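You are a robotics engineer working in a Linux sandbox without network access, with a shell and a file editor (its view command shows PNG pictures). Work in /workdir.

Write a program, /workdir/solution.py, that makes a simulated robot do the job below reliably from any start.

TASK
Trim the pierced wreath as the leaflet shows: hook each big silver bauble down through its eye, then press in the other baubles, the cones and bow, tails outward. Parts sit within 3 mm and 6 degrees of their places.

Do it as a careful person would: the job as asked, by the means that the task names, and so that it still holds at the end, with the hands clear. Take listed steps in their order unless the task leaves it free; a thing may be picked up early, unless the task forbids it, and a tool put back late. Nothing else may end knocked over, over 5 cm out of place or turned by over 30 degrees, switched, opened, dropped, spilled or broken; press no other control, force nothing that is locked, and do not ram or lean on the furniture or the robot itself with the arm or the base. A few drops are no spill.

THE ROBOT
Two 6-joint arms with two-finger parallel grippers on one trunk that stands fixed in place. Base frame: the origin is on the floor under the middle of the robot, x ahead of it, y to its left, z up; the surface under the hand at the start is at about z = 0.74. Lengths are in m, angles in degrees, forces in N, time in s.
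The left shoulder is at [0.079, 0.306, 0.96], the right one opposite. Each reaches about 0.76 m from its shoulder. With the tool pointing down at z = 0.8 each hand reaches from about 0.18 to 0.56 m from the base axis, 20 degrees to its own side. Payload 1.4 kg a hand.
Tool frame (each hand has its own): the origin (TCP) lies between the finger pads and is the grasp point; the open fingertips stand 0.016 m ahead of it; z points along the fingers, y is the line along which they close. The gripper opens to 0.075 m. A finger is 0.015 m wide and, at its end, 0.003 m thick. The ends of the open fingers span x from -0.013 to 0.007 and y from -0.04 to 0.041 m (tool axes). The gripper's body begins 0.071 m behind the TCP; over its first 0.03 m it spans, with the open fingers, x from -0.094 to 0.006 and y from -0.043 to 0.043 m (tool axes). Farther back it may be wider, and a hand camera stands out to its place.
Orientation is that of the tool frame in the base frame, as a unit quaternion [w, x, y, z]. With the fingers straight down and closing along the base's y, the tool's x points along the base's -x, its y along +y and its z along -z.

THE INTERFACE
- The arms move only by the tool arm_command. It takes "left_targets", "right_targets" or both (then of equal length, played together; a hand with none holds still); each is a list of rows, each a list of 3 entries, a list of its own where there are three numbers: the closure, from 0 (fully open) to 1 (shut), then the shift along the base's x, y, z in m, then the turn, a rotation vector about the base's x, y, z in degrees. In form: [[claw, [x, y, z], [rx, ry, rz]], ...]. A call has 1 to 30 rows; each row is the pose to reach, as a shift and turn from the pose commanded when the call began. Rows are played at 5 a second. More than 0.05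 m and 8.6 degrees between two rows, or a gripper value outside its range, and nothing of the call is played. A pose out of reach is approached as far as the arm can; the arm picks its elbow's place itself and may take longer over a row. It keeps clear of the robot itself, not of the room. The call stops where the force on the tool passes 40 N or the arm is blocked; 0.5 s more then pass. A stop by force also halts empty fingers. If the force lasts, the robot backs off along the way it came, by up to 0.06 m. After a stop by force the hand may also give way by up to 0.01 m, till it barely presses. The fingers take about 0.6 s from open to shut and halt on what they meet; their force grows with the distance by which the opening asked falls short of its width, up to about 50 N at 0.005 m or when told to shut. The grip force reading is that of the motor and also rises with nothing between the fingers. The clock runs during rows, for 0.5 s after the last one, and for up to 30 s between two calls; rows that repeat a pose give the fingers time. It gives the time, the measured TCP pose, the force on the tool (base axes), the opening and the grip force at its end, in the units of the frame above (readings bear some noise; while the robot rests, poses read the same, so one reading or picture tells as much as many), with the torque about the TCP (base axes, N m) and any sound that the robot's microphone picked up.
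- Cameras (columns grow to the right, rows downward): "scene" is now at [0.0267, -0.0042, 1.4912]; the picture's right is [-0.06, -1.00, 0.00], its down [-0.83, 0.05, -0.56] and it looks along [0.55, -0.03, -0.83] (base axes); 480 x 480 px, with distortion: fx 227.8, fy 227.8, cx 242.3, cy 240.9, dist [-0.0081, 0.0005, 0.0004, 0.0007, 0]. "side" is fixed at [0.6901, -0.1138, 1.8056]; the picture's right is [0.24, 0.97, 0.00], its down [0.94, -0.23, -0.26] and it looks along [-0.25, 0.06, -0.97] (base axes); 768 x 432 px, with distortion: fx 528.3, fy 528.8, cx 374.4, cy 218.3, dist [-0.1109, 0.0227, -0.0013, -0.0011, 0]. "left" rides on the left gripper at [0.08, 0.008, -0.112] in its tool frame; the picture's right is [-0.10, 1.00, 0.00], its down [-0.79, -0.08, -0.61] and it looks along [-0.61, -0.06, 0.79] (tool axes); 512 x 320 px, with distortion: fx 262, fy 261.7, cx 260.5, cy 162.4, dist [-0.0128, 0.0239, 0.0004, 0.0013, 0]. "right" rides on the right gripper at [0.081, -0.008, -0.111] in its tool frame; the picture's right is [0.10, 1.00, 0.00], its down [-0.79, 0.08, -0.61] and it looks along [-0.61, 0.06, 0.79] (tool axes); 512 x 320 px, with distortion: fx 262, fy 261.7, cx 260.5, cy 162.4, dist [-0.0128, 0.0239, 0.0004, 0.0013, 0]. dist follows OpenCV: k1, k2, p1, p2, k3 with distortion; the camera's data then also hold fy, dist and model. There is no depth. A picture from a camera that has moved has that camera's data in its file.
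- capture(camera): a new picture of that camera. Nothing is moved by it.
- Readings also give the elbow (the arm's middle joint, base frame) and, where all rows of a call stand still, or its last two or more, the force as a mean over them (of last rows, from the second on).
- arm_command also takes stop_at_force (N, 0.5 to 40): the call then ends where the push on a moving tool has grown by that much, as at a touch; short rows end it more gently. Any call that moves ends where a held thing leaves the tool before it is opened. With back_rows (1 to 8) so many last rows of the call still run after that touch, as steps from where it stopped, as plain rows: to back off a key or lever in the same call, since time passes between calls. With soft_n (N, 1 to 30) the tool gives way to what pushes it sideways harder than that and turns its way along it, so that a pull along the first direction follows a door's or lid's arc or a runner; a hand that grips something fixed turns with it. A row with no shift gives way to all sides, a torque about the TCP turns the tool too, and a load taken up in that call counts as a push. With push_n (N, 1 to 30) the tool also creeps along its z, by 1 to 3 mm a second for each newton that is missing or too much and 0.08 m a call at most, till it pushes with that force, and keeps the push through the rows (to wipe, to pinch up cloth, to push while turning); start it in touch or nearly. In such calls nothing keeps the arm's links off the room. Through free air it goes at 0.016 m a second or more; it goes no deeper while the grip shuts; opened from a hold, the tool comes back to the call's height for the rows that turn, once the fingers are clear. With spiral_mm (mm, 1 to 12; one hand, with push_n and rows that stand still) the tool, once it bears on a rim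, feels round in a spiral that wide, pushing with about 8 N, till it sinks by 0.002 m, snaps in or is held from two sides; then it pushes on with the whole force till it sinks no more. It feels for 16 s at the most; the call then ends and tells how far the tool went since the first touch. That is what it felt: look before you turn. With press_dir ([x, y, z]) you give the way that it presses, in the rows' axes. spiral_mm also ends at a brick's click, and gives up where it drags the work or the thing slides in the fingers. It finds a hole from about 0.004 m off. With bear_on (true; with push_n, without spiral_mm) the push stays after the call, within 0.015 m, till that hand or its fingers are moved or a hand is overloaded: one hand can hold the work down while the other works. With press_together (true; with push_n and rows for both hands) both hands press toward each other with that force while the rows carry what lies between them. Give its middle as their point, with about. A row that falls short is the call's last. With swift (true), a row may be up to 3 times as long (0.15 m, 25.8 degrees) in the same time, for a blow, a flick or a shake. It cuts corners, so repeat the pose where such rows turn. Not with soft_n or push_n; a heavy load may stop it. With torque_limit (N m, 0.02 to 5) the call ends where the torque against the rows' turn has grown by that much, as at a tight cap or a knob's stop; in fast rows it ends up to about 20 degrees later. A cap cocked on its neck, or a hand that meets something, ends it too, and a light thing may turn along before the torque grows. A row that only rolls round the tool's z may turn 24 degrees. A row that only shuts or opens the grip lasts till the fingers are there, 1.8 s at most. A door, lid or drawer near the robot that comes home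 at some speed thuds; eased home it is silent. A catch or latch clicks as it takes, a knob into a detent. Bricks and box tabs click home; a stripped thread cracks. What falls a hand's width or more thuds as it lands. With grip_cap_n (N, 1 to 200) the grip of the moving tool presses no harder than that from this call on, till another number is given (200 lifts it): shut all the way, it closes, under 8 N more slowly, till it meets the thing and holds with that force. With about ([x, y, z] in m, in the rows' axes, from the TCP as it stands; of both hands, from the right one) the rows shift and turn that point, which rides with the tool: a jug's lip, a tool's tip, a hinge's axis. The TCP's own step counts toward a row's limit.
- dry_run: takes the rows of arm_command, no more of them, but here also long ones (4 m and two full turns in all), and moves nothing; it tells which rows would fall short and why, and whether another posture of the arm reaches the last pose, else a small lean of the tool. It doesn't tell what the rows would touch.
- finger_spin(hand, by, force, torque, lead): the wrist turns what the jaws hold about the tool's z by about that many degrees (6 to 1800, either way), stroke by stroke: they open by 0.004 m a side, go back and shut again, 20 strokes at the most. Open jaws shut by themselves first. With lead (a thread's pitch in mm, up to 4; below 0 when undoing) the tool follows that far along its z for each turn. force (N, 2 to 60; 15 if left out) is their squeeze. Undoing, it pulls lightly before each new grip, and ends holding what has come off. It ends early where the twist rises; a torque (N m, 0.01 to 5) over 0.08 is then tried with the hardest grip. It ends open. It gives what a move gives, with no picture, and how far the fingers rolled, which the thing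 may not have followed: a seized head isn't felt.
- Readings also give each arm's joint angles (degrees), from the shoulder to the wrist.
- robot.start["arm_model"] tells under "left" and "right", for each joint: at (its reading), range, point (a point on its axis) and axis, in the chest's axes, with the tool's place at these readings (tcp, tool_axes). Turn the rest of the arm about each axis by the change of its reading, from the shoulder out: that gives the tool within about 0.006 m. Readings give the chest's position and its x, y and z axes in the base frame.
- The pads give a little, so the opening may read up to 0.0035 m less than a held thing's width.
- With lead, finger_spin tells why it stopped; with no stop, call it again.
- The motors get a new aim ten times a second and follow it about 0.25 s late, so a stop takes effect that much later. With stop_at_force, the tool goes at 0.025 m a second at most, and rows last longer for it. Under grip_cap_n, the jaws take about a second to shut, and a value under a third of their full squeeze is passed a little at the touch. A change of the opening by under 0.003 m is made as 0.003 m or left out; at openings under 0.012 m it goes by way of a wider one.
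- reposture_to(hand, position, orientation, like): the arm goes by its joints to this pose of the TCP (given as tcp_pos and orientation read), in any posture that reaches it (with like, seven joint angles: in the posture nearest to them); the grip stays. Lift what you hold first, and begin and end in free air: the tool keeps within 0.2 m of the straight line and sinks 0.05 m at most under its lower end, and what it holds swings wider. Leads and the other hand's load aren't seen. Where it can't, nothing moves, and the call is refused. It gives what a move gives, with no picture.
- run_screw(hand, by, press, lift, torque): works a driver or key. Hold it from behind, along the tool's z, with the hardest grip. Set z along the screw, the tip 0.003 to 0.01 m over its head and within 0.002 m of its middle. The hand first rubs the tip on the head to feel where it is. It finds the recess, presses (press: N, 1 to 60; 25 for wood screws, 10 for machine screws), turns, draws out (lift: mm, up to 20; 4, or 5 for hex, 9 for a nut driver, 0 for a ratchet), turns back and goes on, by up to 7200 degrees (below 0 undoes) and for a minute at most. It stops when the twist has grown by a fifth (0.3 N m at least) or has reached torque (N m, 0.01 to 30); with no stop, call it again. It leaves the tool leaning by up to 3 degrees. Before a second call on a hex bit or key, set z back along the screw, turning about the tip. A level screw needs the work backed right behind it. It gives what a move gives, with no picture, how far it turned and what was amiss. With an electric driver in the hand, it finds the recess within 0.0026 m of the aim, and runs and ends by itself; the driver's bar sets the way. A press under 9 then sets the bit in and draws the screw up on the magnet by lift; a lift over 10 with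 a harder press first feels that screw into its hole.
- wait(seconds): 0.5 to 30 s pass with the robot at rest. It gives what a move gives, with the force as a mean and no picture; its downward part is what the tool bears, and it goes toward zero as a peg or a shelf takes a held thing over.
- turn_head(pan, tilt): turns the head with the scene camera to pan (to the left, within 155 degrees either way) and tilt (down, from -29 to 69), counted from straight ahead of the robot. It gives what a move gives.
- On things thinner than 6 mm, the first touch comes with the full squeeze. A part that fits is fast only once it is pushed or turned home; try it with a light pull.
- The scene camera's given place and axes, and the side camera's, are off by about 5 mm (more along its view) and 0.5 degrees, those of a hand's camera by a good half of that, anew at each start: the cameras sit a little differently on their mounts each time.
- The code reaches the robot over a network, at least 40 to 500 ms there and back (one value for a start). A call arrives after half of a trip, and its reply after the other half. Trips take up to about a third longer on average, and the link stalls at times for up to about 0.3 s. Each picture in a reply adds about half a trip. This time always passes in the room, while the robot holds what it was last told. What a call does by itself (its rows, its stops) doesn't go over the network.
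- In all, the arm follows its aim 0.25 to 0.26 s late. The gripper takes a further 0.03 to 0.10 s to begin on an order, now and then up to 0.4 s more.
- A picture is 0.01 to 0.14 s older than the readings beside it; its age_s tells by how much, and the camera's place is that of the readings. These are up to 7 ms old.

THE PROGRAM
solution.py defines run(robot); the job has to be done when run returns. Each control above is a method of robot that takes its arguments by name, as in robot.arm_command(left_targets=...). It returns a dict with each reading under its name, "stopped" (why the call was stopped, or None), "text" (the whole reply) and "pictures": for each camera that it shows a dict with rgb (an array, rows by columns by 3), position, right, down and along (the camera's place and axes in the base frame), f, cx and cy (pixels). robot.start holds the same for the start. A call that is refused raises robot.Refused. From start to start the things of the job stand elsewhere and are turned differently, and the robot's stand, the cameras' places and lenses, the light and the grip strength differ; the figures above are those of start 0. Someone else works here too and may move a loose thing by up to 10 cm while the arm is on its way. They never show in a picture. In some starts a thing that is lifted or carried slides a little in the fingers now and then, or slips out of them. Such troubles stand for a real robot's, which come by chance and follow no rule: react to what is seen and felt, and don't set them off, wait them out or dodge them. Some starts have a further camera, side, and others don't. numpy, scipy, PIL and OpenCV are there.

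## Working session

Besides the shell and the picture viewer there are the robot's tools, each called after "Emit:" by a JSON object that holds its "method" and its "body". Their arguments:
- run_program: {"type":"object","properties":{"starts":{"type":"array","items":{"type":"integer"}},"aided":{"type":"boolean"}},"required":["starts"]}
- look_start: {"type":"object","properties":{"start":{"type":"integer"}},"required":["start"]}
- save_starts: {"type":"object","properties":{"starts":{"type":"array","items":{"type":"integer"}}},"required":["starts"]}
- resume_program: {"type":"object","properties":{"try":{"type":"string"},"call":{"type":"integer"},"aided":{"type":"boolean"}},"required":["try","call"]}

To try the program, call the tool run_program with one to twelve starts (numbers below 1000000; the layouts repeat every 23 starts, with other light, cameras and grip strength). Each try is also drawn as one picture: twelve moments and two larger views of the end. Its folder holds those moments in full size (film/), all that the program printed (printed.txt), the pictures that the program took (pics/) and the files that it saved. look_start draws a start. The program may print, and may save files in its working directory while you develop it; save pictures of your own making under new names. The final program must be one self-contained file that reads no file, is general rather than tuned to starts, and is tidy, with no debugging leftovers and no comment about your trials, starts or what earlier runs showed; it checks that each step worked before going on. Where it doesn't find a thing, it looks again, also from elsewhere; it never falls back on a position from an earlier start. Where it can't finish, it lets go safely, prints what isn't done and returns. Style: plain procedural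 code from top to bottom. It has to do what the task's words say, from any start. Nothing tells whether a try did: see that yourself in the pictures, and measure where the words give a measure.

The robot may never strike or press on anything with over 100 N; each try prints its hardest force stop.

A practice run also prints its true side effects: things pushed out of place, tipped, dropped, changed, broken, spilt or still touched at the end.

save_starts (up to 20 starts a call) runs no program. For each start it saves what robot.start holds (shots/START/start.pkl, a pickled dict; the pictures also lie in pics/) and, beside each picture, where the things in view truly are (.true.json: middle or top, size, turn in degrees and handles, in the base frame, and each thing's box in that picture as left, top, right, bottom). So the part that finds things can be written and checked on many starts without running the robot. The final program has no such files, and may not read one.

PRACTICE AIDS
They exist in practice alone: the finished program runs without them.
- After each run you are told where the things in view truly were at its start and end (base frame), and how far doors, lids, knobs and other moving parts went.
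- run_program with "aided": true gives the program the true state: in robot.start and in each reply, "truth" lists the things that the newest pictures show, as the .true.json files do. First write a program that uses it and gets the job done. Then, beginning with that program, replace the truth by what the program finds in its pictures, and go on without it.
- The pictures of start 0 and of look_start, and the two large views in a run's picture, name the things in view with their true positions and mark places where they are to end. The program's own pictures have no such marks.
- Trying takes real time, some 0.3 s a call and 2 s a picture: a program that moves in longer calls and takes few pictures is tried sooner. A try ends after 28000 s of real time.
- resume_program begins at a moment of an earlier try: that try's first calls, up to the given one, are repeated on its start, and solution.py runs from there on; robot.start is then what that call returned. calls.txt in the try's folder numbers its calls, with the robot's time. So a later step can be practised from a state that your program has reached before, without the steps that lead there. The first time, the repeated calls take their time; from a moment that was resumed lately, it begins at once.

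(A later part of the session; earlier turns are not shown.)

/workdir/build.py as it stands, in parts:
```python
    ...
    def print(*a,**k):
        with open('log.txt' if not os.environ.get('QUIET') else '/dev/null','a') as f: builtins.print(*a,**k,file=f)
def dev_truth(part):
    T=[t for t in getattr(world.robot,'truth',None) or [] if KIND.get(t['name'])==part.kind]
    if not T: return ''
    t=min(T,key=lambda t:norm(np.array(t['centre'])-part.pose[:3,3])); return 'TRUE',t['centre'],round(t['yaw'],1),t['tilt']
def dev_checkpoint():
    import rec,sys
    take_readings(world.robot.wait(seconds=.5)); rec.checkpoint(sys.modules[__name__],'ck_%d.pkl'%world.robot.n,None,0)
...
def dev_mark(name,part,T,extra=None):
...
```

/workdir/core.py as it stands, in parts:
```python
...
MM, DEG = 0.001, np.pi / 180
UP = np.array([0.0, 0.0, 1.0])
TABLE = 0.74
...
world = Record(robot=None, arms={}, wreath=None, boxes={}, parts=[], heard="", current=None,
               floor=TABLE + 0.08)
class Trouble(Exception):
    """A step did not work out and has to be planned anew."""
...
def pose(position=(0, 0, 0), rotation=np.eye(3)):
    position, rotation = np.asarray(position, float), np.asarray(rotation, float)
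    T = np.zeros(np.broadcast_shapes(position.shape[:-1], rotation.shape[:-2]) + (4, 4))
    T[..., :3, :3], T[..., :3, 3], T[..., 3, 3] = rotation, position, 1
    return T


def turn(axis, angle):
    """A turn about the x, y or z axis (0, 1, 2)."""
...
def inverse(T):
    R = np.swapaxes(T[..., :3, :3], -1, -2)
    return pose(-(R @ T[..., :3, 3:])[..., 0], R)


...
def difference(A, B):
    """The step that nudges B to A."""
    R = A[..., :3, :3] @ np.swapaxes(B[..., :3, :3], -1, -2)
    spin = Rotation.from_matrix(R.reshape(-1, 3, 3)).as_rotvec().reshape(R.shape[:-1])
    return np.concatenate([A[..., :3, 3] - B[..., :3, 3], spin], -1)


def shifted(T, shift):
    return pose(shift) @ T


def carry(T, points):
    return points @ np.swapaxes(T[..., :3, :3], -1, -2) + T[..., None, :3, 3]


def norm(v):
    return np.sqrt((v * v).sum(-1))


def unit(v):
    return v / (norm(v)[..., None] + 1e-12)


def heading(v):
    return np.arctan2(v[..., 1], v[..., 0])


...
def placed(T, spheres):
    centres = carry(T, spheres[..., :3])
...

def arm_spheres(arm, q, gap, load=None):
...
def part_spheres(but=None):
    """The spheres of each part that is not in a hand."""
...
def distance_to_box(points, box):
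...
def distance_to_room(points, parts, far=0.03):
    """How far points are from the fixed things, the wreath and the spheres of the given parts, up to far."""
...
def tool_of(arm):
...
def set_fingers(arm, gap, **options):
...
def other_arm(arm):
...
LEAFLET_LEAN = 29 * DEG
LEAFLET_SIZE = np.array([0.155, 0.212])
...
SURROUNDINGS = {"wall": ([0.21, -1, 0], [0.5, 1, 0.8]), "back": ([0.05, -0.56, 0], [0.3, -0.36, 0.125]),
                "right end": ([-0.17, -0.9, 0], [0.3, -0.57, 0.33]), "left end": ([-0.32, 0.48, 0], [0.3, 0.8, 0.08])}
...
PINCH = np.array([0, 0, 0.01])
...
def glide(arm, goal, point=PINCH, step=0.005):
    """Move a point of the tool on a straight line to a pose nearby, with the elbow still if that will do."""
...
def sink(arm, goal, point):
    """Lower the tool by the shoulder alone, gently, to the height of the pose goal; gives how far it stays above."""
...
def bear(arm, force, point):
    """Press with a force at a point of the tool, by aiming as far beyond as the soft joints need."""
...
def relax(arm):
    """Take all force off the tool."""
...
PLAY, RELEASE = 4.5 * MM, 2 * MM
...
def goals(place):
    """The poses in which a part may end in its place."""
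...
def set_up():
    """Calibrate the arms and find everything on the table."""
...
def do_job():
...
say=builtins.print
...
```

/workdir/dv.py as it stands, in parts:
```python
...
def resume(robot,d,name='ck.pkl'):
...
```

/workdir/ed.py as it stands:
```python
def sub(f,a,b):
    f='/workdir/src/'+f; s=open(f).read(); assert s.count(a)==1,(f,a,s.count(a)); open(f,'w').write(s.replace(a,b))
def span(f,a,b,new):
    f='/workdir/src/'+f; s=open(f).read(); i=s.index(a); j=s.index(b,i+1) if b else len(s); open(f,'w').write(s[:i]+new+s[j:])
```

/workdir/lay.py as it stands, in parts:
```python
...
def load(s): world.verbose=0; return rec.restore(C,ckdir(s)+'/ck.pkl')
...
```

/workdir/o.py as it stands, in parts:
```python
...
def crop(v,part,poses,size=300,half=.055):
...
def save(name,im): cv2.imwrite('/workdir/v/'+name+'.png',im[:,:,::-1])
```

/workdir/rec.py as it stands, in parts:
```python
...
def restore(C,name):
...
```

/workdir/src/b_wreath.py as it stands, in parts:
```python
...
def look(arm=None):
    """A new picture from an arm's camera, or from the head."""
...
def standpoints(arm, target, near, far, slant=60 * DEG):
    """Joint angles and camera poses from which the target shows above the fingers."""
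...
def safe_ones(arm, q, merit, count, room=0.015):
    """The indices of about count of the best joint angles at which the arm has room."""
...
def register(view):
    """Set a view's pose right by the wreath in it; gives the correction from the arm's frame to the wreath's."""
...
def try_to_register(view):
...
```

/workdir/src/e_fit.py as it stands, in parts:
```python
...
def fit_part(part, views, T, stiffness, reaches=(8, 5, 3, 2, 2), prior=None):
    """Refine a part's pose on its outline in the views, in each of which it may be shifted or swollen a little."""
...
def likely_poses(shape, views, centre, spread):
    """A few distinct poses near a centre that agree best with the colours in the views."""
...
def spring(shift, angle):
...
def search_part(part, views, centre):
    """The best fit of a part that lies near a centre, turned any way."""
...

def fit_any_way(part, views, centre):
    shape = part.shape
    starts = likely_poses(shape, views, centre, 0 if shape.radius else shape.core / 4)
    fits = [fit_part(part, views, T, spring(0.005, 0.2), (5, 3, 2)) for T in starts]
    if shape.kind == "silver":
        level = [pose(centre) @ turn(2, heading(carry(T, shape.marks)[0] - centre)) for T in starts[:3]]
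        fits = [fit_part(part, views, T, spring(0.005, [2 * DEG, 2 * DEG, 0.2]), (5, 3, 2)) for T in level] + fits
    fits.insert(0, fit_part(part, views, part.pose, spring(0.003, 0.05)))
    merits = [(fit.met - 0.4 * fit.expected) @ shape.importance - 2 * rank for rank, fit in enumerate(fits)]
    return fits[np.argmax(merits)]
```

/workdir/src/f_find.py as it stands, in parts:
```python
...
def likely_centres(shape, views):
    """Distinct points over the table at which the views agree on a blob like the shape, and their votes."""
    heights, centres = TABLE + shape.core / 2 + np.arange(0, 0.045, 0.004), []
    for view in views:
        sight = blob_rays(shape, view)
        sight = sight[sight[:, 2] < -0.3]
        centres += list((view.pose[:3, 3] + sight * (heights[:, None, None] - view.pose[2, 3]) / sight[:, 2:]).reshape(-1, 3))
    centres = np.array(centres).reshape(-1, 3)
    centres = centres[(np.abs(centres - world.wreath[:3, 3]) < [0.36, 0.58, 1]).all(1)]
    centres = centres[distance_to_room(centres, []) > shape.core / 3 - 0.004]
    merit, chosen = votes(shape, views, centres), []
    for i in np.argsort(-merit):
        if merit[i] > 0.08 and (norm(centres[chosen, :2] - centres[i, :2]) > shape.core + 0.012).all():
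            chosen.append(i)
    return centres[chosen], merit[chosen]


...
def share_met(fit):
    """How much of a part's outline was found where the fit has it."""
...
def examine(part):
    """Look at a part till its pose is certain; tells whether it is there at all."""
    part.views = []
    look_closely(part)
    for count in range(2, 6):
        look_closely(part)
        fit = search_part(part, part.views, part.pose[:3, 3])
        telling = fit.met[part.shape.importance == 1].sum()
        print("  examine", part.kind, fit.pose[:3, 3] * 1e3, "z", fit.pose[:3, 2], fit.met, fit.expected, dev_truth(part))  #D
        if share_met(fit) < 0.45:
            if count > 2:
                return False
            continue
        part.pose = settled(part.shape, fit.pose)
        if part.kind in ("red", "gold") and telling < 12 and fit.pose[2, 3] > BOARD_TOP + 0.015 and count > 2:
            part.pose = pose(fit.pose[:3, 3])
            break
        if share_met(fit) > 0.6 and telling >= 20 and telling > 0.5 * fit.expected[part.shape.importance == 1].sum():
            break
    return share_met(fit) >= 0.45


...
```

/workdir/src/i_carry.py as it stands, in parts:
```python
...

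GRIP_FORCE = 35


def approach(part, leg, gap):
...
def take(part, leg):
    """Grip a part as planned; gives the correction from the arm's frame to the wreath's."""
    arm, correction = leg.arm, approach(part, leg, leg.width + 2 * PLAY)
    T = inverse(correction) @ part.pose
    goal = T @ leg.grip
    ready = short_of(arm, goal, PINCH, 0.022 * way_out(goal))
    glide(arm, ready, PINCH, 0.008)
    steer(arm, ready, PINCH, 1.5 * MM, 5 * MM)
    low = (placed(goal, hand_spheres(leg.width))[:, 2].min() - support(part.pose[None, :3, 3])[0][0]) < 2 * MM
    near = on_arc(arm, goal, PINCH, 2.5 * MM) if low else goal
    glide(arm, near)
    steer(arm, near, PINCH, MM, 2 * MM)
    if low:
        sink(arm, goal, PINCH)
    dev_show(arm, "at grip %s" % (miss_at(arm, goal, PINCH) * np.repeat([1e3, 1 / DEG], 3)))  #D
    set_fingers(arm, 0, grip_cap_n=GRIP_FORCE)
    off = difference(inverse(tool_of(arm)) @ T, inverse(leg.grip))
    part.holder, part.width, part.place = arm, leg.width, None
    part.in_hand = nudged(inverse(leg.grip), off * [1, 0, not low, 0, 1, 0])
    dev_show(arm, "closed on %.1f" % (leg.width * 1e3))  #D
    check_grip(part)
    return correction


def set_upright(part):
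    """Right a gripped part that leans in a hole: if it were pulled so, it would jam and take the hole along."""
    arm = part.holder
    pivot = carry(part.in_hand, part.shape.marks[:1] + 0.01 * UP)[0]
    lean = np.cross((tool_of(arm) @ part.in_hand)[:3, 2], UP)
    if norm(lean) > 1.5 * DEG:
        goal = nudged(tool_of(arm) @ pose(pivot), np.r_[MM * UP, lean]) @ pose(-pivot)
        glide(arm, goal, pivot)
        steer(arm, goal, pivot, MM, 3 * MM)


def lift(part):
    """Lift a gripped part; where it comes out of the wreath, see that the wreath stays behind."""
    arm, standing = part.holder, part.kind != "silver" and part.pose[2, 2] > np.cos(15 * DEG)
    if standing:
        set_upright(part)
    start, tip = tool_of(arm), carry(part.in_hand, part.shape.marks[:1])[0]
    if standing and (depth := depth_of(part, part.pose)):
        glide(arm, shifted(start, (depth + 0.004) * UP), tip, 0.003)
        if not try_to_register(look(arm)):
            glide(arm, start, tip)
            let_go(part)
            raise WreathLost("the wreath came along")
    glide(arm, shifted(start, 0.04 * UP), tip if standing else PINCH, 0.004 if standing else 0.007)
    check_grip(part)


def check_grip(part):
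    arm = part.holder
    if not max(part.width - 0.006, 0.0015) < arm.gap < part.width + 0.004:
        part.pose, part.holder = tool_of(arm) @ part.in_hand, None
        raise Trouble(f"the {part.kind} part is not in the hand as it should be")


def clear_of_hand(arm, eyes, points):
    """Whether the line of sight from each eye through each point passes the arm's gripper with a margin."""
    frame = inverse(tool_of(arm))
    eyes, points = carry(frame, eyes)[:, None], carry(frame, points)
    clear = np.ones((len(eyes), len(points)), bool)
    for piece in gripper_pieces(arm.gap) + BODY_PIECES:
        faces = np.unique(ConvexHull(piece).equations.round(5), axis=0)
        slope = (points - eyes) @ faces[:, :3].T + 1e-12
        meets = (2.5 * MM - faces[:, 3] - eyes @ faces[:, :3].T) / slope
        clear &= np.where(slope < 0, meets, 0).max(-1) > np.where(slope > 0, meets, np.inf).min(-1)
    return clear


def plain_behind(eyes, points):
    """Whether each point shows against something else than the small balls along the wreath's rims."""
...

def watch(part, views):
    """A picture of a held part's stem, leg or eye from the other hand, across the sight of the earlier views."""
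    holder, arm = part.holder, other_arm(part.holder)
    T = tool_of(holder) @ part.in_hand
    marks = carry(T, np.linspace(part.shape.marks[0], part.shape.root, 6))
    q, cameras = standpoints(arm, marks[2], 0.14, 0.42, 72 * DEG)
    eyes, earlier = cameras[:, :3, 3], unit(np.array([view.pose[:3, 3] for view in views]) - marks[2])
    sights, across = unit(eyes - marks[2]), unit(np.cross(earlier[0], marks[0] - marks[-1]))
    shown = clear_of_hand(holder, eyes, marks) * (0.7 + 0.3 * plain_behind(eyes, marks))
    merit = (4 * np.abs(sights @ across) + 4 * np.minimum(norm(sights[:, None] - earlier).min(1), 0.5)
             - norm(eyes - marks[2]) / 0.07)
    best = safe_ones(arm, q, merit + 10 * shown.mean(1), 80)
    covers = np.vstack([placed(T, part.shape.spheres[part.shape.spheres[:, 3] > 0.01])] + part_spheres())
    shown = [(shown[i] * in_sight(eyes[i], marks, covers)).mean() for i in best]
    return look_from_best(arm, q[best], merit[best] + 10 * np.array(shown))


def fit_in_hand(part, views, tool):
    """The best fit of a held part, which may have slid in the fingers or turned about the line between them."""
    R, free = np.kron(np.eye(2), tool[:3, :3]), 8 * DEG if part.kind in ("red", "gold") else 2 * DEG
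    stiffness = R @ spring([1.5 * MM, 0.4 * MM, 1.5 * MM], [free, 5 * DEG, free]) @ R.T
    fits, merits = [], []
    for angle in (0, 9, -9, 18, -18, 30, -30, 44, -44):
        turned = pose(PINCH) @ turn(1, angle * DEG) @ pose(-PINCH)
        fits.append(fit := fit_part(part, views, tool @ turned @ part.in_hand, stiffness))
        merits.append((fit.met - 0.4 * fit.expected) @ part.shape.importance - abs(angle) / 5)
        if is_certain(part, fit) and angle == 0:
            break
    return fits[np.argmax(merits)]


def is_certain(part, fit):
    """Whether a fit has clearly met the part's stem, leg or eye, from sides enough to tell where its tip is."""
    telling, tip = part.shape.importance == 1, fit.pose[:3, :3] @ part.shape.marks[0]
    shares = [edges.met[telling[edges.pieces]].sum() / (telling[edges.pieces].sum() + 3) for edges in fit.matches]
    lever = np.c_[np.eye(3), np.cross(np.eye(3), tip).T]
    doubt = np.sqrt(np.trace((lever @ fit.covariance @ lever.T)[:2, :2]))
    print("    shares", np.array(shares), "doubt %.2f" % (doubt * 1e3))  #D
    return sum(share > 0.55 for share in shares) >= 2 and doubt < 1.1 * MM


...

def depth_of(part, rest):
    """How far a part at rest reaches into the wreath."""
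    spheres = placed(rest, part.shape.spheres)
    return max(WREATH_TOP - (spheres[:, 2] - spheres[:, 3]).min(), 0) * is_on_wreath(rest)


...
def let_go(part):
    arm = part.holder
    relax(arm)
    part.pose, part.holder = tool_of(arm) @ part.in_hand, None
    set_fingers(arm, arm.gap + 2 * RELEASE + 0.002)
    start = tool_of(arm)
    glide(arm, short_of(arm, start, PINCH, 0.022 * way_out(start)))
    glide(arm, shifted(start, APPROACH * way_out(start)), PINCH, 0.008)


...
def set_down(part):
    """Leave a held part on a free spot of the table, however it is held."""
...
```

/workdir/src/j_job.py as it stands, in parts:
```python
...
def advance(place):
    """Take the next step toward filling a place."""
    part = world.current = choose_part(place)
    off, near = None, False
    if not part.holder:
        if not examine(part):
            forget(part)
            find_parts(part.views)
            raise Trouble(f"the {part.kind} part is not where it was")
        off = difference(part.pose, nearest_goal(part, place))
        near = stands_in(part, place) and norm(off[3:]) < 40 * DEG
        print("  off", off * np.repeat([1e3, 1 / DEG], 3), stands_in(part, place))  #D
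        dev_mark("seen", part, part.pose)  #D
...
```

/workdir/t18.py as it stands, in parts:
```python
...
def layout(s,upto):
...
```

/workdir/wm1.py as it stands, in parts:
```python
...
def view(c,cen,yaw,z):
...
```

```bash
cd /workdir && cat >> dv.py <<'E'
def surroundings():
    lean=turn(1,LEAFLET_LEAN-np.pi/2)@pose([LEAFLET_SIZE[0],0,0]); foot=world.boxes['leaflet'][0]@inverse(lean@pose([0,0,-.06]))
    for name,(low,high) in SURROUNDINGS.items(): world.boxes[name]=(pose(foot[:3,3]+np.add(low,high)/2),np.subtract(high,low)/2)
def auto_resume(robot):
    """finds the checkpoint that belongs to the moment resumed; False at a fresh start"""
    import os,glob,re
    world.robot=rec.Rec(robot); t=robot.start['clock']
    if t<5: return False
    s=int(re.search(r'start(\d+)',os.getcwd()).group(1)); best=[]
    for f in glob.glob(f'/workdir/runs/*_start{s}/ck*.pkl'):
        d=os.path.dirname(f); m=re.search(r'ck_(\d+)',f)
        if not os.path.exists(d+'/calls.txt'): continue
        L=open(d+'/calls.txt').read().splitlines(); n=int(m.group(1)) if m else len(L)
        if n<=len(L): best.append((abs(float(L[n-1].split()[1])-t),f))
    dt,f=min(best); say('resumed',f,dt); resume(robot,f.split('/')[-2],f.split('/')[-1])
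    if f.endswith('/ck.pkl'): world.boxes.update(pickle.load(open('/workdir/v/boards.pkl','rb'))[s%23])
    if 'wall' not in world.boxes: surroundings()
    return True
E
cat > solution.py <<'E'
import sys; sys.path.insert(0,'/workdir')
from dv import *
def run(robot):
    if not auto_resume(robot): set_up(); dev_checkpoint()
    do_job()
E
cat > t20.py <<'E'
from t18 import *
for s in range(23):
    layout(s,0); surroundings()
    d={n:min(distance_to_box(p.pose[None,:3,3],world.boxes[n])[0] for p in world.parts) for n in SURROUNDINGS}
    pk=[min(distance_to_box(arm_spheres(a,a.park,.075)[:,:3],world.boxes[n]).min() for n in SURROUNDINGS) for a in world.arms.values()]
    lean=turn(1,LEAFLET_LEAN-np.pi/2)@pose([LEAFLET_SIZE[0],0,0]); foot=world.boxes['leaflet'][0]@inverse(lean@pose([0,0,-.06]))
    print(s,{k:round(float(v),3) for k,v in d.items()},np.array(pk),(foot[:2,3]-world.wreath[:2,3]))
E
python3 t20.py
```

```text
0 {'wall': 0.278, 'back': 0.19, 'right end': 0.19, 'left end': 0.14} [0.28 0.29] [ 0.22 -0.01]
1 {'wall': 0.204, 'back': 0.044, 'right end': 0.12, 'left end': 0.218} [0.27 0.22] [0.2  0.04]
2 {'wall': 0.209, 'back': 0.081, 'right end': 0.126, 'left end': 0.186} [0.22 0.19] [0.19 0.01]
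3 {'wall': 0.206, 'back': 0.1, 'right end': 0.089, 'left end': 0.167} [0.28 0.29] [ 0.2  -0.01]
4 {'wall': 0.173, 'back': 0.039, 'right end': 0.159, 'left end': 0.159} [0.23 0.16] [0.19 0.01]
5 {'wall': 0.235, 'back': 0.076, 'right end': 0.138, 'left end': 0.067} [0.25 0.26] [ 0.22 -0.  ]
6 {'wall': 0.148, 'back': 0.044, 'right end': 0.099, 'left end': 0.202} [0.29 0.25] [0.2  0.06]
7 {'wall': 0.23, 'back': 0.092, 'right end': 0.168, 'left end': 0.126} [0.25 0.26] [ 0.21 -0.01]
8 {'wall': 0.24, 'back': 0.112, 'right end': 0.144, 'left end': 0.16} [0.28 0.27] [ 0.2 -0. ]
9 {'wall': 0.203, 'back': 0.086, 'right end': 0.16, 'left end': 0.087} [0.24 0.17] [0.21 0.01]
10 {'wall': 0.226, 'back': 0.102, 'right end': 0.155, 'left end': 0.074} [0.23 0.22] [ 0.21 -0.01]
11 {'wall': 0.176, 'back': 0.05, 'right end': 0.122, 'left end': 0.167} [0.28 0.27] [0.21 0.01]
12 {'wall': 0.117, 'back': 0.028, 'right end': 0.18, 'left end': 0.166} [0.23 0.16] [0.19 0.  ]
13 {'wall': 0.193, 'back': 0.083, 'right end': 0.131, 'left end': 0.195} [0.21 0.14] [0.19 0.03]
14 {'wall': 0.266, 'back': 0.158, 'right end': 0.163, 'left end': 0.119} [0.29 0.26] [ 0.2  -0.04]
15 {'wall': 0.222, 'back': 0.149, 'right end': 0.093, 'left end': 0.152} [0.24 0.16] [0.19 0.02]
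16 {'wall': 0.192, 'back': 0.069, 'right end': 0.218, 'left end': 0.097} [0.22 0.18] [ 0.21 -0.05]
17 {'wall': 0.162, 'back': 0.072, 'right end': 0.17, 'left end': 0.094} [0.22 0.17] [ 0.19 -0.02]
18 {'wall': 0.25, 'back': 0.124, 'right end': 0.147, 'left end': 0.135} [0.25 0.2 ] [0.23 0.  ]
19 {'wall': 0.186, 'back': 0.026, 'right end': 0.137, 'left end': 0.162} [0.28 0.26] [ 0.19 -0.  ]
20 {'wall': 0.205, 'back': 0.086, 'right end': 0.129, 'left end': 0.155} [0.24 0.15] [0.18 0.01]
21 {'wall': 0.229, 'back': 0.069, 'right end': 0.15, 'left end': 0.17} [0.28 0.29] [0.21 0.01]
22 {'wall': 0.196, 'back': 0.07, 'right end': 0.121, 'left end': 0.093} [0.25 0.21] [0.21 0.01]
```

Emit:
{"method": "resume_program", "body": {"try": "034_start10", "call": 349, "aided": true}}

```text
start 10: the program crashed; ended at 1212 s after 261 calls; force stops 0; side effects: none; picture: runs/035_start10/film.png
truly, at the start (base frame, m): pierced wreath middle [0.417, -0.063, 0.756], turned -90.0 degrees; big eyed bauble middle [0.296, 0.26, 0.786], turned -149.0 degrees; big eyed bauble middle [0.371, 0.26, 0.786], turned -149.0 degrees; big eyed bauble middle [0.446, 0.26, 0.786], turned -149.0 degrees; beaded wreath hook middle [0.546, 0.141, 0.744], turned -157.0 degrees; capless red bauble middle [0.33, -0.448, 0.758], turned 75.0 degrees; capless gold bauble middle [0.275, -0.185, 0.758], turned -66.0 degrees; beaded wreath hook middle [0.248, 0.147, 0.744], turned 88.0 degrees; capless red bauble middle [0.342, -0.316, 0.782], turned -90.0 degrees; capless gold bauble middle [0.342, -0.388, 0.782], turned -90.0 degrees; beaded wreath hook middle [0.416, 0.325, 0.744], turned -105.0 degrees; capless red bauble middle [0.404, -0.316, 0.782], turned -90.0 degrees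; capless gold bauble middle [0.61, -0.351, 0.758], turned 12.0 degrees; stemmed pine cone middle [0.521, -0.471, 0.753], turned -102.0 degrees; stemmed pine cone middle [0.432, -0.488, 0.753], turned 72.0 degrees; velvet bow middle [0.51, -0.352, 0.77], turned -90.0 degrees
truly, at the end (base frame, m): pierced wreath middle [0.417, -0.062, 0.756], turned -90.0 degrees; big eyed bauble middle [0.372, 0.039, 0.788], turned 109.0 degrees; big eyed bauble middle [0.371, -0.164, 0.788], turned 72.0 degrees; big eyed bauble middle [0.528, -0.068, 0.789], turned -176.0 degrees; beaded wreath hook middle [0.407, 0.053, 0.769], turned -94.0 degrees; capless red bauble middle [0.33, -0.448, 0.758], turned 75.0 degrees; capless gold bauble middle [0.275, -0.185, 0.758], turned -66.0 degrees; capless red bauble middle [0.342, -0.316, 0.782], turned -90.0 degrees; capless gold bauble middle [0.342, -0.388, 0.782], turned -90.0 degrees; beaded wreath hook middle [0.376, 0.123, 0.744], turned 8.0 degrees; capless red bauble middle [0.404, -0.316, 0.782], turned -90.0 degrees; capless gold bauble middle [0.61, -0.351, 0.758], turned 12.0 degrees; stemmed pine cone middle [0.521, -0.471, 0.753], turned -102.0 degrees; stemmed pine cone middle [0.432, -0.488, 0.753], turned 72.0 degrees; velvet bow middle [0.51, -0.352, 0.77], turned -90.0 degrees; tape dispenser middle [0.455, 0.49, 0.776], turned -30.0 degrees
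resumed /workdir/runs/034_start10/ck_349.pkl 0.0
Traceback (most recent call last):
  File "solution.py", line 5, in run
    do_job()
    ~~~~~~^^
  File "/workdir/core.py", line 2258, in do_job
    fill(place)
    ~~~~^^^^^^^
  File "/workdir/core.py", line 2238, in fill
    advance(place)
    ~~~~~~~^^^^^^^
  File "/workdir/core.py", line 2201, in advance
    find_parts(part.views)
    ~~~~~~~~~~^^^^^^^^^^^^
  File "/workdir/core.py", line 1364, in find_parts
    for centre, vote in zip(*likely_centres(SHAPES[kind], views)) if missing(kind) else ():
                             ~~~~~~~~~~~~~~^^^^^^^^^^^^^^^^^^^^^
  File "/workdir/core.py", line 1327, in likely_centres
    merit, chosen = votes(shape, views, centres), []
                    ~~~~~^^^^^^^^^^^^^^^^^^^^^^^
  File "/workdir/core.py", line 1238, in votes
    shown = seen(view, centres)
  File "/workdir/core.py", line 534, in seen
    return sample(view.free, project(view, points, T)[:, None])[:, 0] > 0.99
           ~~~~~~^^^^^^^^^^^^^^^^^^^^^^^^^^^^^^^^^^^^^^^^^^^^^^
  File "/workdir/core.py", line 474, in sample
    grid = pixels.astype(np.float32).reshape(len(pixels), -1, 2)
ValueError: cannot reshape array of size 0 into shape (0,newaxis,2)
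```

```bash
cd /workdir; grep -v "register\|shares" runs/035_start10/log.txt | cut -c1-190 | head -230
```

```text
STEP place 4 n 349 t 0
  examine hook [541.72 152.04 742.1 ] z [-0.38  0.92  0.01] [75. 33. 13.] [97. 36. 15.] ('TRUE', [0.546, 0.141, 0.744], -157.0, 90)
  off [134.52 102.27 -40.51 -80.85 -39.65  -5.76] False
  plan cost 6.06 rounds 5 edges 279334 legs [('L', 19, 16, -1000, 1.0), ('L', 19, 16, 0, 1.0), ('R', 19, 53, -1000, 1.3), ('R', 19, 37, 13, 2.7)]
  before the grip [ 0.84  0.17 -0.01 -0.03  0.09 -0.12] [38. 17.  8.] [39. 18.  9.]
   at grip [-0.16  0.21  1.08 -0.03 -0.77  0.24] t=740 n=364 tool [545.19 146.33 756.69] F [0.3 0.2 2.6] gap 28.3 ['snap']
   closed on 19.4 t=742 n=365 tool [546.21 146.21 756.56] F [-8.2  2.6  1.6] gap 18.1 ['snap']
  in hand [ 0.12 -0.16 -0.38  0.03  1.14 -0.16] [22.  8.  0.] [38.  8.  0.] ('TRUE', [0.374, 0.183, 0.786], -94.0, 89)
   above [ 0.6   0.29  0.36 -0.07 -0.36  0.06] t=761 n=375 tool [369.79 179.74 789.28] F [-1.7 -0.4  0.9] gap 18.1 []
   sunk [ 0.85  0.01  0.44 -0.1  -0.44  0.05] stays -0.4 t=763 n=377 tool [367.33 180.88 784.94] F [-3.2  2.5  2.2] gap 18.1 []
   bears [ 0.82 -0.02  0.59 -0.1  -0.43  0.04] t=765 n=378 tool [367.36 180.9  784.79] F [-1.7  1.2 -1.1] gap 18.1 []
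  left at [-0.81  0.04 -0.3   0.1   0.43 -0.04]
STEP place 4 n 383 t 773
  examine hook [360.31 181.08 771.87] z [-1.    0.1   0.01] [54. 35. 13.] [101.  36.  13.] ('TRUE', [0.375, 0.182, 0.772], -96.0, 90)
  examine hook [360.3  181.12 771.86] z [-1.    0.09  0.01] [97. 51. 21.] [146.  52.  22.] ('TRUE', [0.375, 0.182, 0.772], -96.0, 90)
  off [-46.9  131.35 -13.01 -50.31 -78.05  42.75] False
  plan cost 4.03 rounds 1 edges 291193 legs [('R', 19, 56, -1000, 1.3), ('R', 19, 34, 13, 2.7)]
  before the grip [-0.28 -1.63  0.03  0.   -0.06 -0.48] [24. 18.  8.] [38. 18.  9.]
   at grip [ 0.04 -0.05 -0.86  0.49 -0.3   0.47] t=816 n=403 tool [356.74 180.   783.68] F [-0.5 -4.   1.9] gap 28.9 []
   closed on 19.4 t=818 n=404 tool [356.76 180.04 783.52] F [-1.9 -5.3  1.5] gap 17.9 []
  in hand [-1.46  0.04 -1.08 -0.84  1.57  1.3 ] [20. 12.  0.] [20. 12.  1.] ('TRUE', [0.408, 0.051, 0.808], -102.0, 0)
  in hand [-1.74 -0.09 -0.49 -0.78  1.21  1.41] [21. 23.  0.] [21. 24.  3.] ('TRUE', [0.407, 0.051, 0.807], -102.0, 0)
  in hand [-1.73 -0.13 -0.5  -0.56  0.88  1.29] [24. 26.  0.] [24. 32.  3.] ('TRUE', [0.407, 0.05, 0.806], -102.0, 1)
   above [ 0.66  0.06  0.57 -0.14  0.29  0.48] t=850 n=418 tool [412.64  42.87 813.77] F [-1.7 -1.5  2.2] gap 17.9 []
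   sunk [1.53 0.66 3.72 0.03 0.05 0.44] stays -0.7 t=851 n=419 tool [410.72  41.68 805.97] F [-4.2 -2.   2.5] gap 17.9 []
   bears 2.0 [ 1.32  0.61 -1.33  0.04  0.05  0.45] t=854 n=421 tool [410.92  41.73 802.63] F [1.8 0.  3.4] gap 17.9 []
  left at [-1.32 -0.64 14.33 -0.04 -0.05 -0.45]
STEP place 4 n 426 t 863
  examine hook [410.39  53.73 799.2 ] z [-0.53 -0.67  0.53] [36. 23. 13.] [89. 36. 18.] ('TRUE', [0.408, 0.053, 0.785], -102.0, 5)
  examine hook [408.85  50.16 805.84] z [ 0.21 -0.4   0.89] [35. 39. 13.] [141.  44.  27.] ('TRUE', [0.408, 0.053, 0.785], -102.0, 5)
  candidate hook [407.99  53.23 801.05] 0.62 1 True
  candidate hook [446.76  57.23 767.23] 0.54 1 True
  candidate hook [409.36  50.27 805.03] 0.53 1 True
  candidate hook [406.59  56.65 795.23] 0.44 1 True
  candidate hook [420.48  79.71 782.06] 0.34 1 True
the hook part is not where it was
STEP place 4 n 436 t 883
  examine hook [401.12 326.82 743.86] z [-0.97  0.26 -0.  ] [61. 35. 15.] [74. 36. 18.] ('TRUE', [0.416, 0.325, 0.744], -105.0, 90)
  off [ -6.08 277.04 -40.51 -55.98 -72.95  35.5 ] False
  candidate hook [401.13 326.85 743.89] 0.88 1 False
  candidate hook [412.48 311.47 775.16] 0.53 1 True
  plan cost 6.08 rounds 8 edges 290669 legs [('L', 19, 16, -1000, 1.0), ('L', 19, 16, 0, 1.0), ('R', 19, 56, -1000, 1.3), ('R', 19, 34, 13, 2.7)]
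  before the grip [ 2.49  1.74  0.16 -0.04  0.01  0.03] [37. 18.  9.] [38. 18.  9.]
   at grip [ 0.35 -0.19 -0.05  0.04 -1.58  0.01] t=929 n=456 tool [409.45 327.19 757.88] F [-3.8 -1.4  3. ] gap 28.1 []
   closed on 19.4 t=931 n=457 tool [410.73 327.32 758.34] F [-2.9  0.1  3.9] gap 17.2 []
the left arm stopped: stopped in row 4 (left hand): the held thing left the tool; the commanded pose is now the measured one
STEP place 4 n 459 t 934
  plan cost 5.05 rounds 1 edges 283293 legs [('L', 19, 15, 0, 1.0), ('R', 19, 52, -1000, 1.3), ('R', 19, 38, 13, 2.8)]
the hook part is not in the hand as it should be
STEP place 4 n 463 t 942
  examine hook [406.1  203.6  815.31] z [ 0.83  0.08 -0.55] [ 6. 23.  5.] [78. 32. 16.] ('TRUE', [0.436, 0.229, 0.802], 39.0, 101)
  examine hook [415.08 210.2  802.44] z [-0.64 -0.38  0.67] [25. 22.  9.] [120.  36.  24.] ('TRUE', [0.405, 0.23, 0.818], 112.0, 86)
  candidate hook [410.9   26.19 794.58] 0.93 2 True
  candidate hook [411.65  -0.33 786.33] 0.84 1 True
  candidate hook [411.01 -25.4  778.82] 0.83 1 True
  candidate hook [410.93 -48.17 772.56] 0.83 1 True
  candidate hook [411.59 -73.39 764.89] 0.79 1 True
  candidate hook [434.67 220.26 786.81] 0.64 1 True
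the hook part is not where it was
STEP place 4 n 472 t 956
  examine hook [433.68  -2.36 791.29] z [-0.44  0.49  0.75] [34. 13. 13.] [76. 18. 18.] ('TRUE', [0.408, 0.053, 0.785], -102.0, 5)
  examine hook [434.02  -2.6  791.23] z [-0.44  0.49  0.75] [37. 20. 12.] [123.  36.  27.] ('TRUE', [0.463, -0.013, 0.812], 157.0, 109)
  candidate hook [ 410.62 -217.72  769.03] 0.75 2 True
  candidate hook [ 407.9  -247.74  755.34] 0.73 2 True
  candidate hook [ 406.61 -208.96  769.76] 0.71 2 True
  candidate hook [436.4  -18.46 772.16] 0.52 2 True
  candidate hook [433.62  -2.43 791.05] 0.51 2 True
  candidate hook [470.19 -11.   784.9 ] 0.50 2 True
the hook part is not where it was
STEP place 4 n 479 t 968
  candidate hook [412.57  49.45 791.82] 0.78 2 True
  candidate hook [410.9   51.94 799.61] 0.76 2 True
  candidate hook [428.38 297.99 791.22] 0.64 2 True
  candidate hook [542.23 373.12 737.57] 0.51 2 True
  candidate hook [438.99  12.64 807.98] 0.48 2 True
  candidate hook [392.09 159.05 797.24] 0.44 2 True
  examine hook [410.11  52.66 801.35] z [0.66 0.26 0.71] [53.  7. 11.] [88. 10. 14.] ('TRUE', [0.408, 0.053, 0.785], -102.0, 5)
  examine hook [408.85  51.66 800.22] z [0.01 0.06 1.  ] [100.  29.  15.] [139.  30.  18.] ('TRUE', [0.408, 0.053, 0.785], -102.0, 5)
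  examine hook [399.52 267.63 761.55] z [0.87 0.08 0.49] [0. 0. 0.] [10.  0.  0.] ('TRUE', [0.408, 0.053, 0.785], -102.0, 5)
  examine hook [396.51 269.41 759.97] z [ 0.72  0.11 -0.69] [ 0. 18.  0.] [ 0. 20.  7.] ('TRUE', [0.408, 0.053, 0.785], -102.0, 5)
  examine hook [559.38 358.03 761.93] z [ 0.36  0.58 -0.73] [29. 17.  3.] [36. 18.  4.] ('TRUE', [0.559, 0.361, 0.774], -100.0, 114)
  examine hook [408.75  52.11 801.45] z [0.05 0.03 1.  ] [78. 25. 17.] [84. 32. 18.] ('TRUE', [0.408, 0.053, 0.785], -102.0, 5)
  off [ 1.54  2.34 16.94 -2.15  2.66 -6.43] True
  plan cost 2.03 rounds 1 edges 282568 legs [('L', 8, 2, -1000, 1.0), ('L', 8, 2, 0, 1.0)]
  before the grip [ 0.03 -0.68 -0.01 -0.05 -0.02  0.17] [25. 13.  0.] [32. 16.  0.]
   at grip [-0.38  0.35  0.84 -0.17 -0.39  0.11] t=1184 n=593 tool [412.51  52.77 813.41] F [ 0.3 -0.5  0.3] gap 17.0 []
   closed on 7.9 t=1186 n=594 tool [412.68  52.73 813.45] F [ 1.1 -1.2  0.8] gap 6.9 []
   turned [  0.43  -1.12 -16.95   0.08  -0.34  -0.24] t=1188 n=595 tool [409.84  52.73 813.62] F [ 8.2 -3.7  0. ] gap 6.9 []
   press 8 t=1191 n=597 tool [410.08  53.08 803.6 ] F [ 1.6 -0.5  7.1] gap 6.9 []
   press 14 t=1193 n=598 tool [410.41  53.26 796.68] F [-1.3  0.3 14.9] gap 6.9 ['snap']
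STEP place 5 n 604 t 1203
  examine hook [525.01 337.96 745.16] z [ 0.29 -0.88 -0.38] [0. 1. 2.] [68.  4.  8.] ('TRUE', [0.376, 0.123, 0.744], 8.0, 90)
  examine hook [532.93 341.56 743.37] z [ 0.53 -0.25 -0.81] [ 0. 20.  0.] [116.  36.  18.] ('TRUE', [0.376, 0.123, 0.744], 8.0, 90)
```

```bash
cd /workdir && cat > pics.py <<'E'
# pics.py RUN call call ... : montage of the pictures taken at (or next after) these calls
import sys,glob,cv2,os,numpy as np
d='/workdir/runs/'+sys.argv[1]; L=open(d+'/calls.txt').read().splitlines()
caps=[int(l.split()[0]) for l in L if l.split()[-1]=='capture']
fs=sorted(glob.glob(d+'/pics/*.png'),key=lambda f:int(os.path.basename(f).split('_')[0]))
fs=[f for f in fs if not os.path.basename(f).startswith('000_')]
caps=caps[len(caps)-len(fs):] if len(caps)>=len(fs) else caps; fs=fs[len(fs)-len(caps):]
lo,hi=int(sys.argv[2]),int(sys.argv[3]); ims=[]
for c,f in zip(caps,fs):
    if lo<=c<=hi:
        im=cv2.imread(f); im=cv2.resize(im,(512,320)) if im.shape[:2]!=(320,512) else im
        im=(255*(im/255)**.8).astype(np.uint8); cv2.putText(im,'%d %s'%(c,os.path.basename(f)),(3,14),0,.5,(0,255,255),1,cv2.LINE_AA); ims.append(im)
while len(ims)%3: ims.append(ims[0]*0)
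cv2.imwrite('/workdir/v/b.png',np.vstack([np.hstack(ims[i:i+3]) for i in range(0,len(ims),3)]))
E
python3 pics.py 035_start10 426 470
```

```text
(no output)
```

View /workdir/v/b.png

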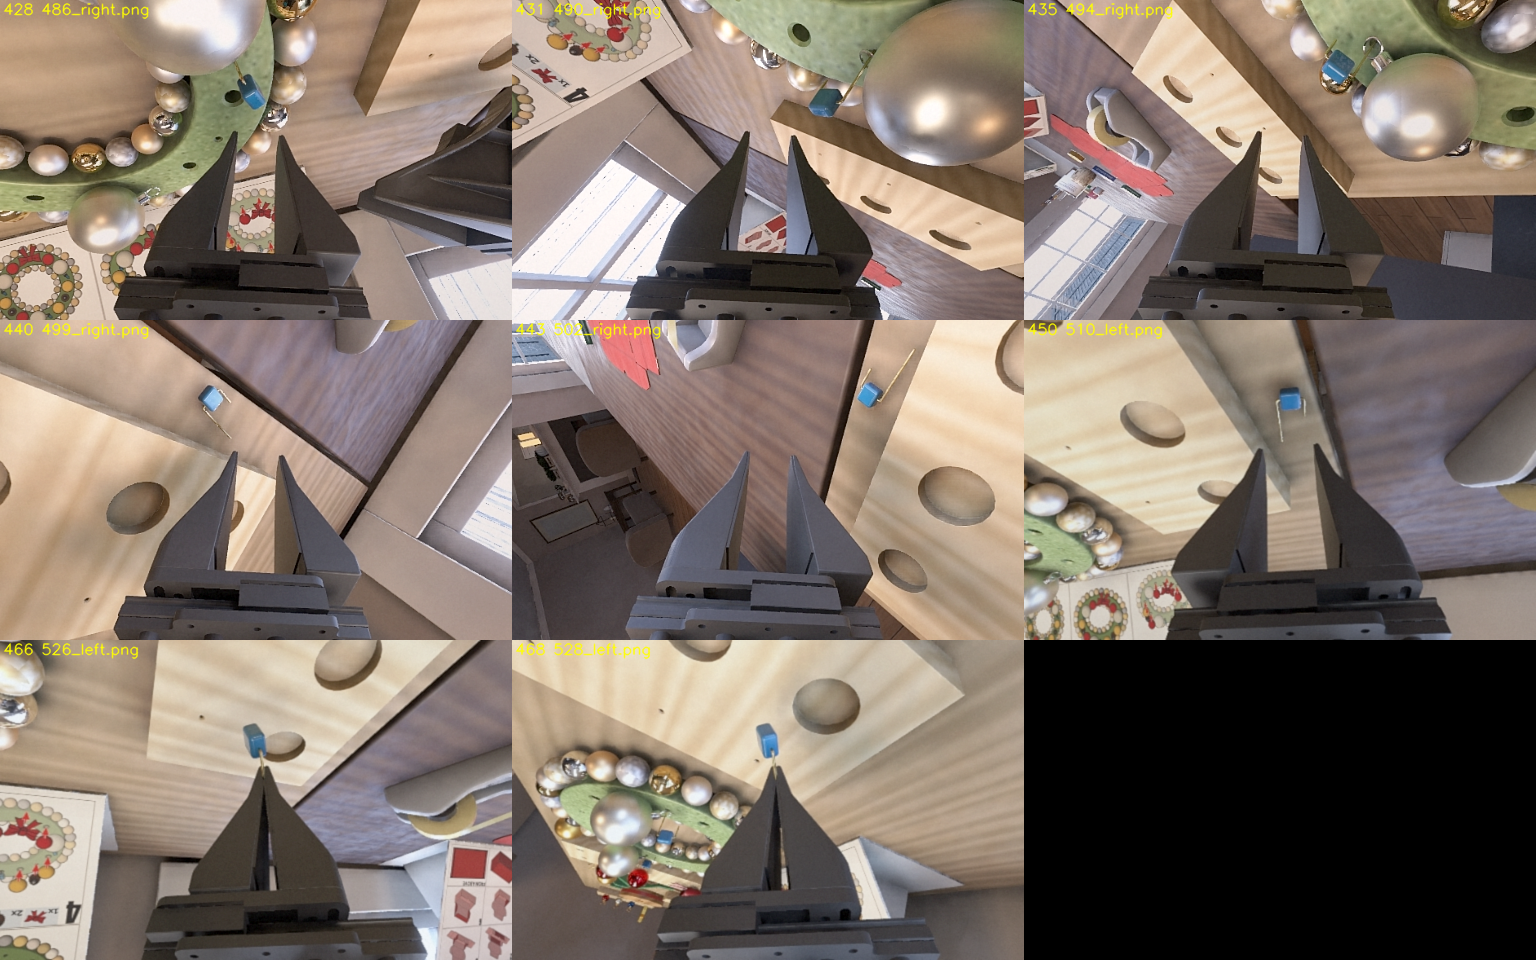

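```bash
cd /workdir && grep -n "shares" runs/035_start10/log.txt | sed -n 10,45p | cut -c1-80 | paste - - - ; python3 - <<'E'
from ed import *
sub('b_wreath.py','''    grid = pixels.astype(np.float32).reshape(len(pixels), -1, 2)
''','''    if not pixels.size:
        return np.zeros(pixels.shape[:-1] + image.shape[2:], np.float32)
    grid = pixels.astype(np.float32).reshape(len(pixels), -1, 2)
''')
span('e_fit.py','def fit_any_way(part, views, centre):',None,'''def merit_of(shape, fit):
    return (fit.met - 0.4 * fit.expected) @ shape.importance


def fit_any_way(part, views, centre):
    shape, loose = part.shape, partial(fit_part, part, views, stiffness=spring(0.005, 0.2), reaches=(5, 3, 2))
    starts = likely_poses(shape, views, centre, 0 if shape.radius else shape.core / 4)
    fits = [loose(T) for T in (pose(centre, part.pose[:3, :3]), *starts)]
    if shape.kind == "silver":
        level = [pose(centre) @ turn(2, heading(carry(T, shape.marks)[0] - centre)) for T in starts[:3]]
        fits = [loose(T, stiffness=spring(0.005, [2 * DEG, 2 * DEG, 0.2])) for T in level] + fits
    if shape.kind == "hook":
        fits += [loose(pose(centre) @ turn(2, spin * DEG) @ lie) for spin in (0, 30, 60) for lie in (turn(0, 90 * DEG), np.eye(4))]
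        bead = max(fits, key=lambda fit: fit.met[0] - 0.4 * fit.expected[0]).pose
        fits += [loose(bead @ turn(1, quarter * DEG) @ turn(2, flip * DEG)) for quarter in (0, 90, 180, 270) for flip in (0, 180)]
    fits.insert(0, fit_part(part, views, part.pose, spring(0.003, 0.05)))
    return fits[np.argmax([merit_of(shape, fit) - min(2 * rank, 6) for rank, fit in enumerate(fits)])]
''')
sub('i_carry.py','merits.append((fit.met - 0.4 * fit.expected) @ part.shape.importance - abs(angle) / 5)','merits.append(merit_of(part.shape, fit) - abs(angle) / 5)')
sub('f_find.py','''        if share_met(fit) < 0.45:
            if count > 2:
''','''        if share_met(fit) < 0.45:
            if count > 2:
                dev_mark("lost", part, fit.pose)  #D
''')
E
python3 build.py; cat > t21.py <<'E'
from o import *
import time
rec.restore(C,'runs/035_start10/ck_436.pkl'); p=world.current; print(len(p.views)); p.pose=goals(4)[0]
for V in (p.views[:2],p.views):
    t=time.time(); f=search_part(p,V,p.pose[:3,3]); print(f.pose[:3,3]*1e3,f.pose[:3,2],f.met,f.expected,time.time()-t)
save('a',np.hstack([crop(v,p,[f.pose]) for v in p.views]))
E
python3 t21.py
```

```text
18:    shares [0.   0.73] doubt 1.49	33:    shares [0.   0.75] doubt 1.96	34:    shares [0.  0.6] doubt 1.68
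35:    shares [0.   0.65] doubt 1.66	36:    shares [0.   0.67] doubt 1.71	37:    shares [0.   0.67] doubt 1.65
38:    shares [0.   0.47] doubt 1.87	39:    shares [0.   0.25] doubt 2.11	40:    shares [0.08 0.07] doubt 2.03
41:    shares [0.   0.38] doubt 1.60	43:    shares [0.   0.75] doubt 1.96	45:    shares [0.   0.65 0.75] doubt 1.78
46:    shares [0.   0.69 0.69] doubt 1.52	47:    shares [0.   0.65 0.75] doubt 1.52	48:    shares [0.   0.65 0.59] doubt 1.59
49:    shares [0.   0.65 0.75] doubt 1.50	50:    shares [0.   0.33 0.24] doubt 1.84	51:    shares [0.   0.44 0.8 ] doubt 1.60
52:    shares [0.14 0.12 0.35] doubt 1.65	53:    shares [0.   0.55 0.  ] doubt 1.50	55:    shares [0.   0.65 0.75] doubt 1.78
57:    shares [0.   0.65 0.75 0.27] doubt 1.45	58:    shares [0.   0.35 0.76 0.31] doubt 1.34	59:    shares [0.   0.65 0.75 0.2 ] doubt 1.36
60:    shares [0.   0.65 0.65 0.29] doubt 1.37	61:    shares [0.   0.65 0.75] doubt 1.50	62:    shares [0.33 0.33 0.28 0.21] doubt 1.44
63:    shares [0.   0.44 0.8 ] doubt 1.60	64:    shares [0.07 0.17 0.29 0.  ] doubt 1.62	65:    shares [0.   0.55 0.  ] doubt 1.51
67:    shares [0.   0.65 0.75 0.27] doubt 1.45		
3
[408.    51.46 801.06] [0.04 0.07 1.  ] [69. 21.  3.] [96. 21.  4.] 0.3610997200012207
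[408.39  51.63 800.58] [0.04 0.08 1.  ] [116.  32.   9.] [144.  36.  13.] 0.49404430389404297
```

```bash
cd /workdir && python3 - <<'E'
from ed import *
span('i_carry.py','def watch(part, views):','    best = safe_ones(arm, q, merit + 10','''def watch(part, fit):
    """A picture of a held part's stem, leg or eye from the other hand, across the way in which its fit is doubtful."""
    holder, arm = part.holder, other_arm(part.holder)
    marks = carry(tool_of(holder) @ part.in_hand, np.linspace(part.shape.marks[0], part.shape.root, 6))
    q, cameras = standpoints(arm, marks[2], 0.14, 0.42, 72 * DEG)
    eyes, earlier = cameras[:, :3, 3], unit(np.array([view.pose[:3, 3] for view in part.views]) - marks[2])
    sights, doubtful = unit(eyes - marks[2]), np.r_[np.linalg.eigh(tip_doubt(part, fit))[1][:, 1], 0]
    across = np.cross(doubtful, unit(marks[0] - marks[-1])) if part.kind != "silver" else UP
    shown = clear_of_hand(holder, eyes, marks) * (0.7 + 0.3 * plain_behind(eyes, marks))
    merit = (5 * np.abs(sights @ across) + 4 * np.minimum(norm(sights[:, None] - earlier).min(1), 0.5)
             - norm(eyes - marks[2]) / 0.07)
''')
sub('i_carry.py','    covers = np.vstack([placed(T, part.shape.spheres[part.shape.spheres[:, 3] > 0.01])] + part_spheres())','    body = part.shape.spheres[part.shape.spheres[:, 3] > 0.01]\n    covers = np.vstack([placed(tool_of(holder) @ part.in_hand, body)] + part_spheres())')
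span('i_carry.py','def is_certain(part, fit):','def depth_of(','''def tip_doubt(part, fit):
    """The covariance of where a fit has the part's tip, as seen from above."""
    lever = np.c_[np.eye(3), np.cross(np.eye(3), fit.pose[:3, :3] @ part.shape.marks[0]).T][:2]
    return lever @ fit.covariance @ lever.T


def is_certain(part, fit):
    """Whether a fit has clearly met the part's stem, leg or eye, from sides enough to tell where its tip is."""
    telling = part.shape.importance == 1
    shares = [edges.met[telling[edges.pieces]].sum() / (telling[edges.pieces].sum() + 3) for edges in fit.matches]
    return sum(share > 0.5 for share in shares) >= 2 and np.linalg.eigvalsh(tip_doubt(part, fit))[1] < (1.1 * MM) ** 2


def measure_in_hand(part, on_wreath):
    """See from both hands how a part sits in the fingers; gives the correction from the arm's frame to the wreath's."""
    arm = part.holder
    part.views = [look(arm)]
    correction = register(part.views[0]) if on_wreath else np.eye(4)
    tool = correction @ tool_of(arm)
    fit = fit_in_hand(part, part.views, tool, [0])
    for _ in range(3 if on_wreath else 1):
        try:
            part.views.append(view := watch(part, fit))
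            if not on_wreath or not try_to_register(view):
                view.pose = correction @ view.pose
        except Trouble as trouble:
            print(trouble)
        fit = fit_in_hand(part, part.views, tool, [0, 9, -9, 18, -18, 30, -30, 44, -44])
        print("  in hand", difference(inverse(tool) @ fit.pose, part.in_hand) * np.repeat([1e3, 1 / DEG], 3), fit.met, fit.expected, np.array([e.met[part.shape.importance[e.pieces] == 1].sum() for e in fit.matches]), "doubt", np.linalg.eigvalsh(tip_doubt(part, fit)) ** .5 * 1e3, dev_truth(part))  #D
        if is_certain(part, fit):
            break
    dev_mark("hand", part, fit.pose, tool)  #D
    part.in_hand = inverse(tool) @ fit.pose
    return correction


''')
sub('i_carry.py','def fit_in_hand(part, views, tool):','def fit_in_hand(part, views, tool, angles):')
sub('i_carry.py','    for angle in (0, 9, -9, 18, -18, 30, -30, 44, -44):','    for angle in angles:')
sub('i_carry.py','''        sink(arm, goal, PINCH)
''','''        sink(arm, goal, PINCH)
        bear(arm, -2.5 * UP, PINCH)
        relax(arm)
''')
span('i_carry.py','''    check_grip(part)
    return correction''','def set_upright','''    if not part.width - GIVE.get(part.kind, 0.005) < arm.gap < part.width + 0.003:
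        let_go(part)
        raise Trouble(f"the {part.kind} part was not gripped as planned")
    return correction


def check_grip(part, gap):
    """Make sure that the fingers are as far apart as they were on the part; else it may hang in them any way, or be gone."""
    if abs(part.holder.gap - gap) > 0.001 + 0.05 * gap:
        part.loose = True
        raise Trouble(f"the {part.kind} part has slipped in the fingers")


''')
span('i_carry.py','def lift(part):','def clear_of_hand','''def lift(part):
    """Lift a gripped part; if it slips, or the wreath comes along with it, put it back."""
    arm, standing = part.holder, part.kind != "silver" and part.pose[2, 2] > np.cos(15 * DEG)
    start, tip = tool_of(arm), carry(part.in_hand, part.shape.marks[:1])[0] if standing else PINCH
    try:
        if standing:
            set_upright(part)
        upright = tool_of(arm)
        if standing and (depth := depth_of(part, part.pose)):
            glide(arm, shifted(upright, (depth + 0.004) * UP), tip, 0.003)
            register(look(arm))
        glide(arm, shifted(upright, 0.04 * UP), tip, 0.004 if standing else 0.007)
        check_grip(part)
    except Trouble:
        glide(arm, shifted(start, 0.002 * UP), tip)
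        let_go(part)
        raise


''')
sub('i_carry.py','def check_grip(part, gap):','def check_grip(part):')
sub('i_carry.py','''    if abs(part.holder.gap - gap) > 0.001 + 0.05 * gap:
        part.loose = True
''','''    if has_slipped(part):
''')
sub('i_carry.py','''def check_grip(part):
    """Make sure that the fingers are as far apart as they were on the part; else it may hang in them any way, or be gone."""
''','''def has_slipped(part):
    """Whether the fingers have closed further on a held part: it may then hang in them any way, or be gone."""
    return abs(part.holder.gap - part.gap) > 0.001 + 0.05 * part.gap


def check_grip(part):
''')
sub('i_carry.py','part.holder, part.width, part.place = arm, leg.width, None','part.holder, part.width, part.gap, part.place = arm, leg.width, arm.gap, None')
sub('i_carry.py','GRIP_FORCE = 35\n','GRIP_FORCE = 35\nGIVE = {"hook": 2 * MM}\n')
sub('i_carry.py','''    let_go(part)
    part.pose = leg.rest


def turn_home''','''    let_go(part)
    part.pose = shifted(leg.rest, leg.lift * UP * leg.home)


def turn_home''')
sub('i_carry.py','set_fingers(arm, arm.gap + 2 * RELEASE + 0.002)','set_fingers(arm, max(arm.gap + 0.002, part.width) + 2 * RELEASE)')
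sub('j_job.py','''    off, near = None, False
''','''    near = False
    if part.holder and has_slipped(part):
        set_down(part)
''')
sub('f_find.py','''    heights, centres = TABLE + shape.core / 2 + np.arange(0, 0.045, 0.004), []''','''    heights, centres = TABLE + shape.core / 2 + np.arange(0, 0.065, 0.004), []''')
sub('f_find.py','''    centres = centres[distance_to_room(centres, []) > shape.core / 3 - 0.004]
''','''    above = np.minimum(distance_to_room(centres, [], 0.1), centres[:, 2] - TABLE)
    centres = centres[(above > shape.core / 3 - 0.004) & (above < 0.04)]
''')
E
python3 build.py
```

```text
(no output)
```

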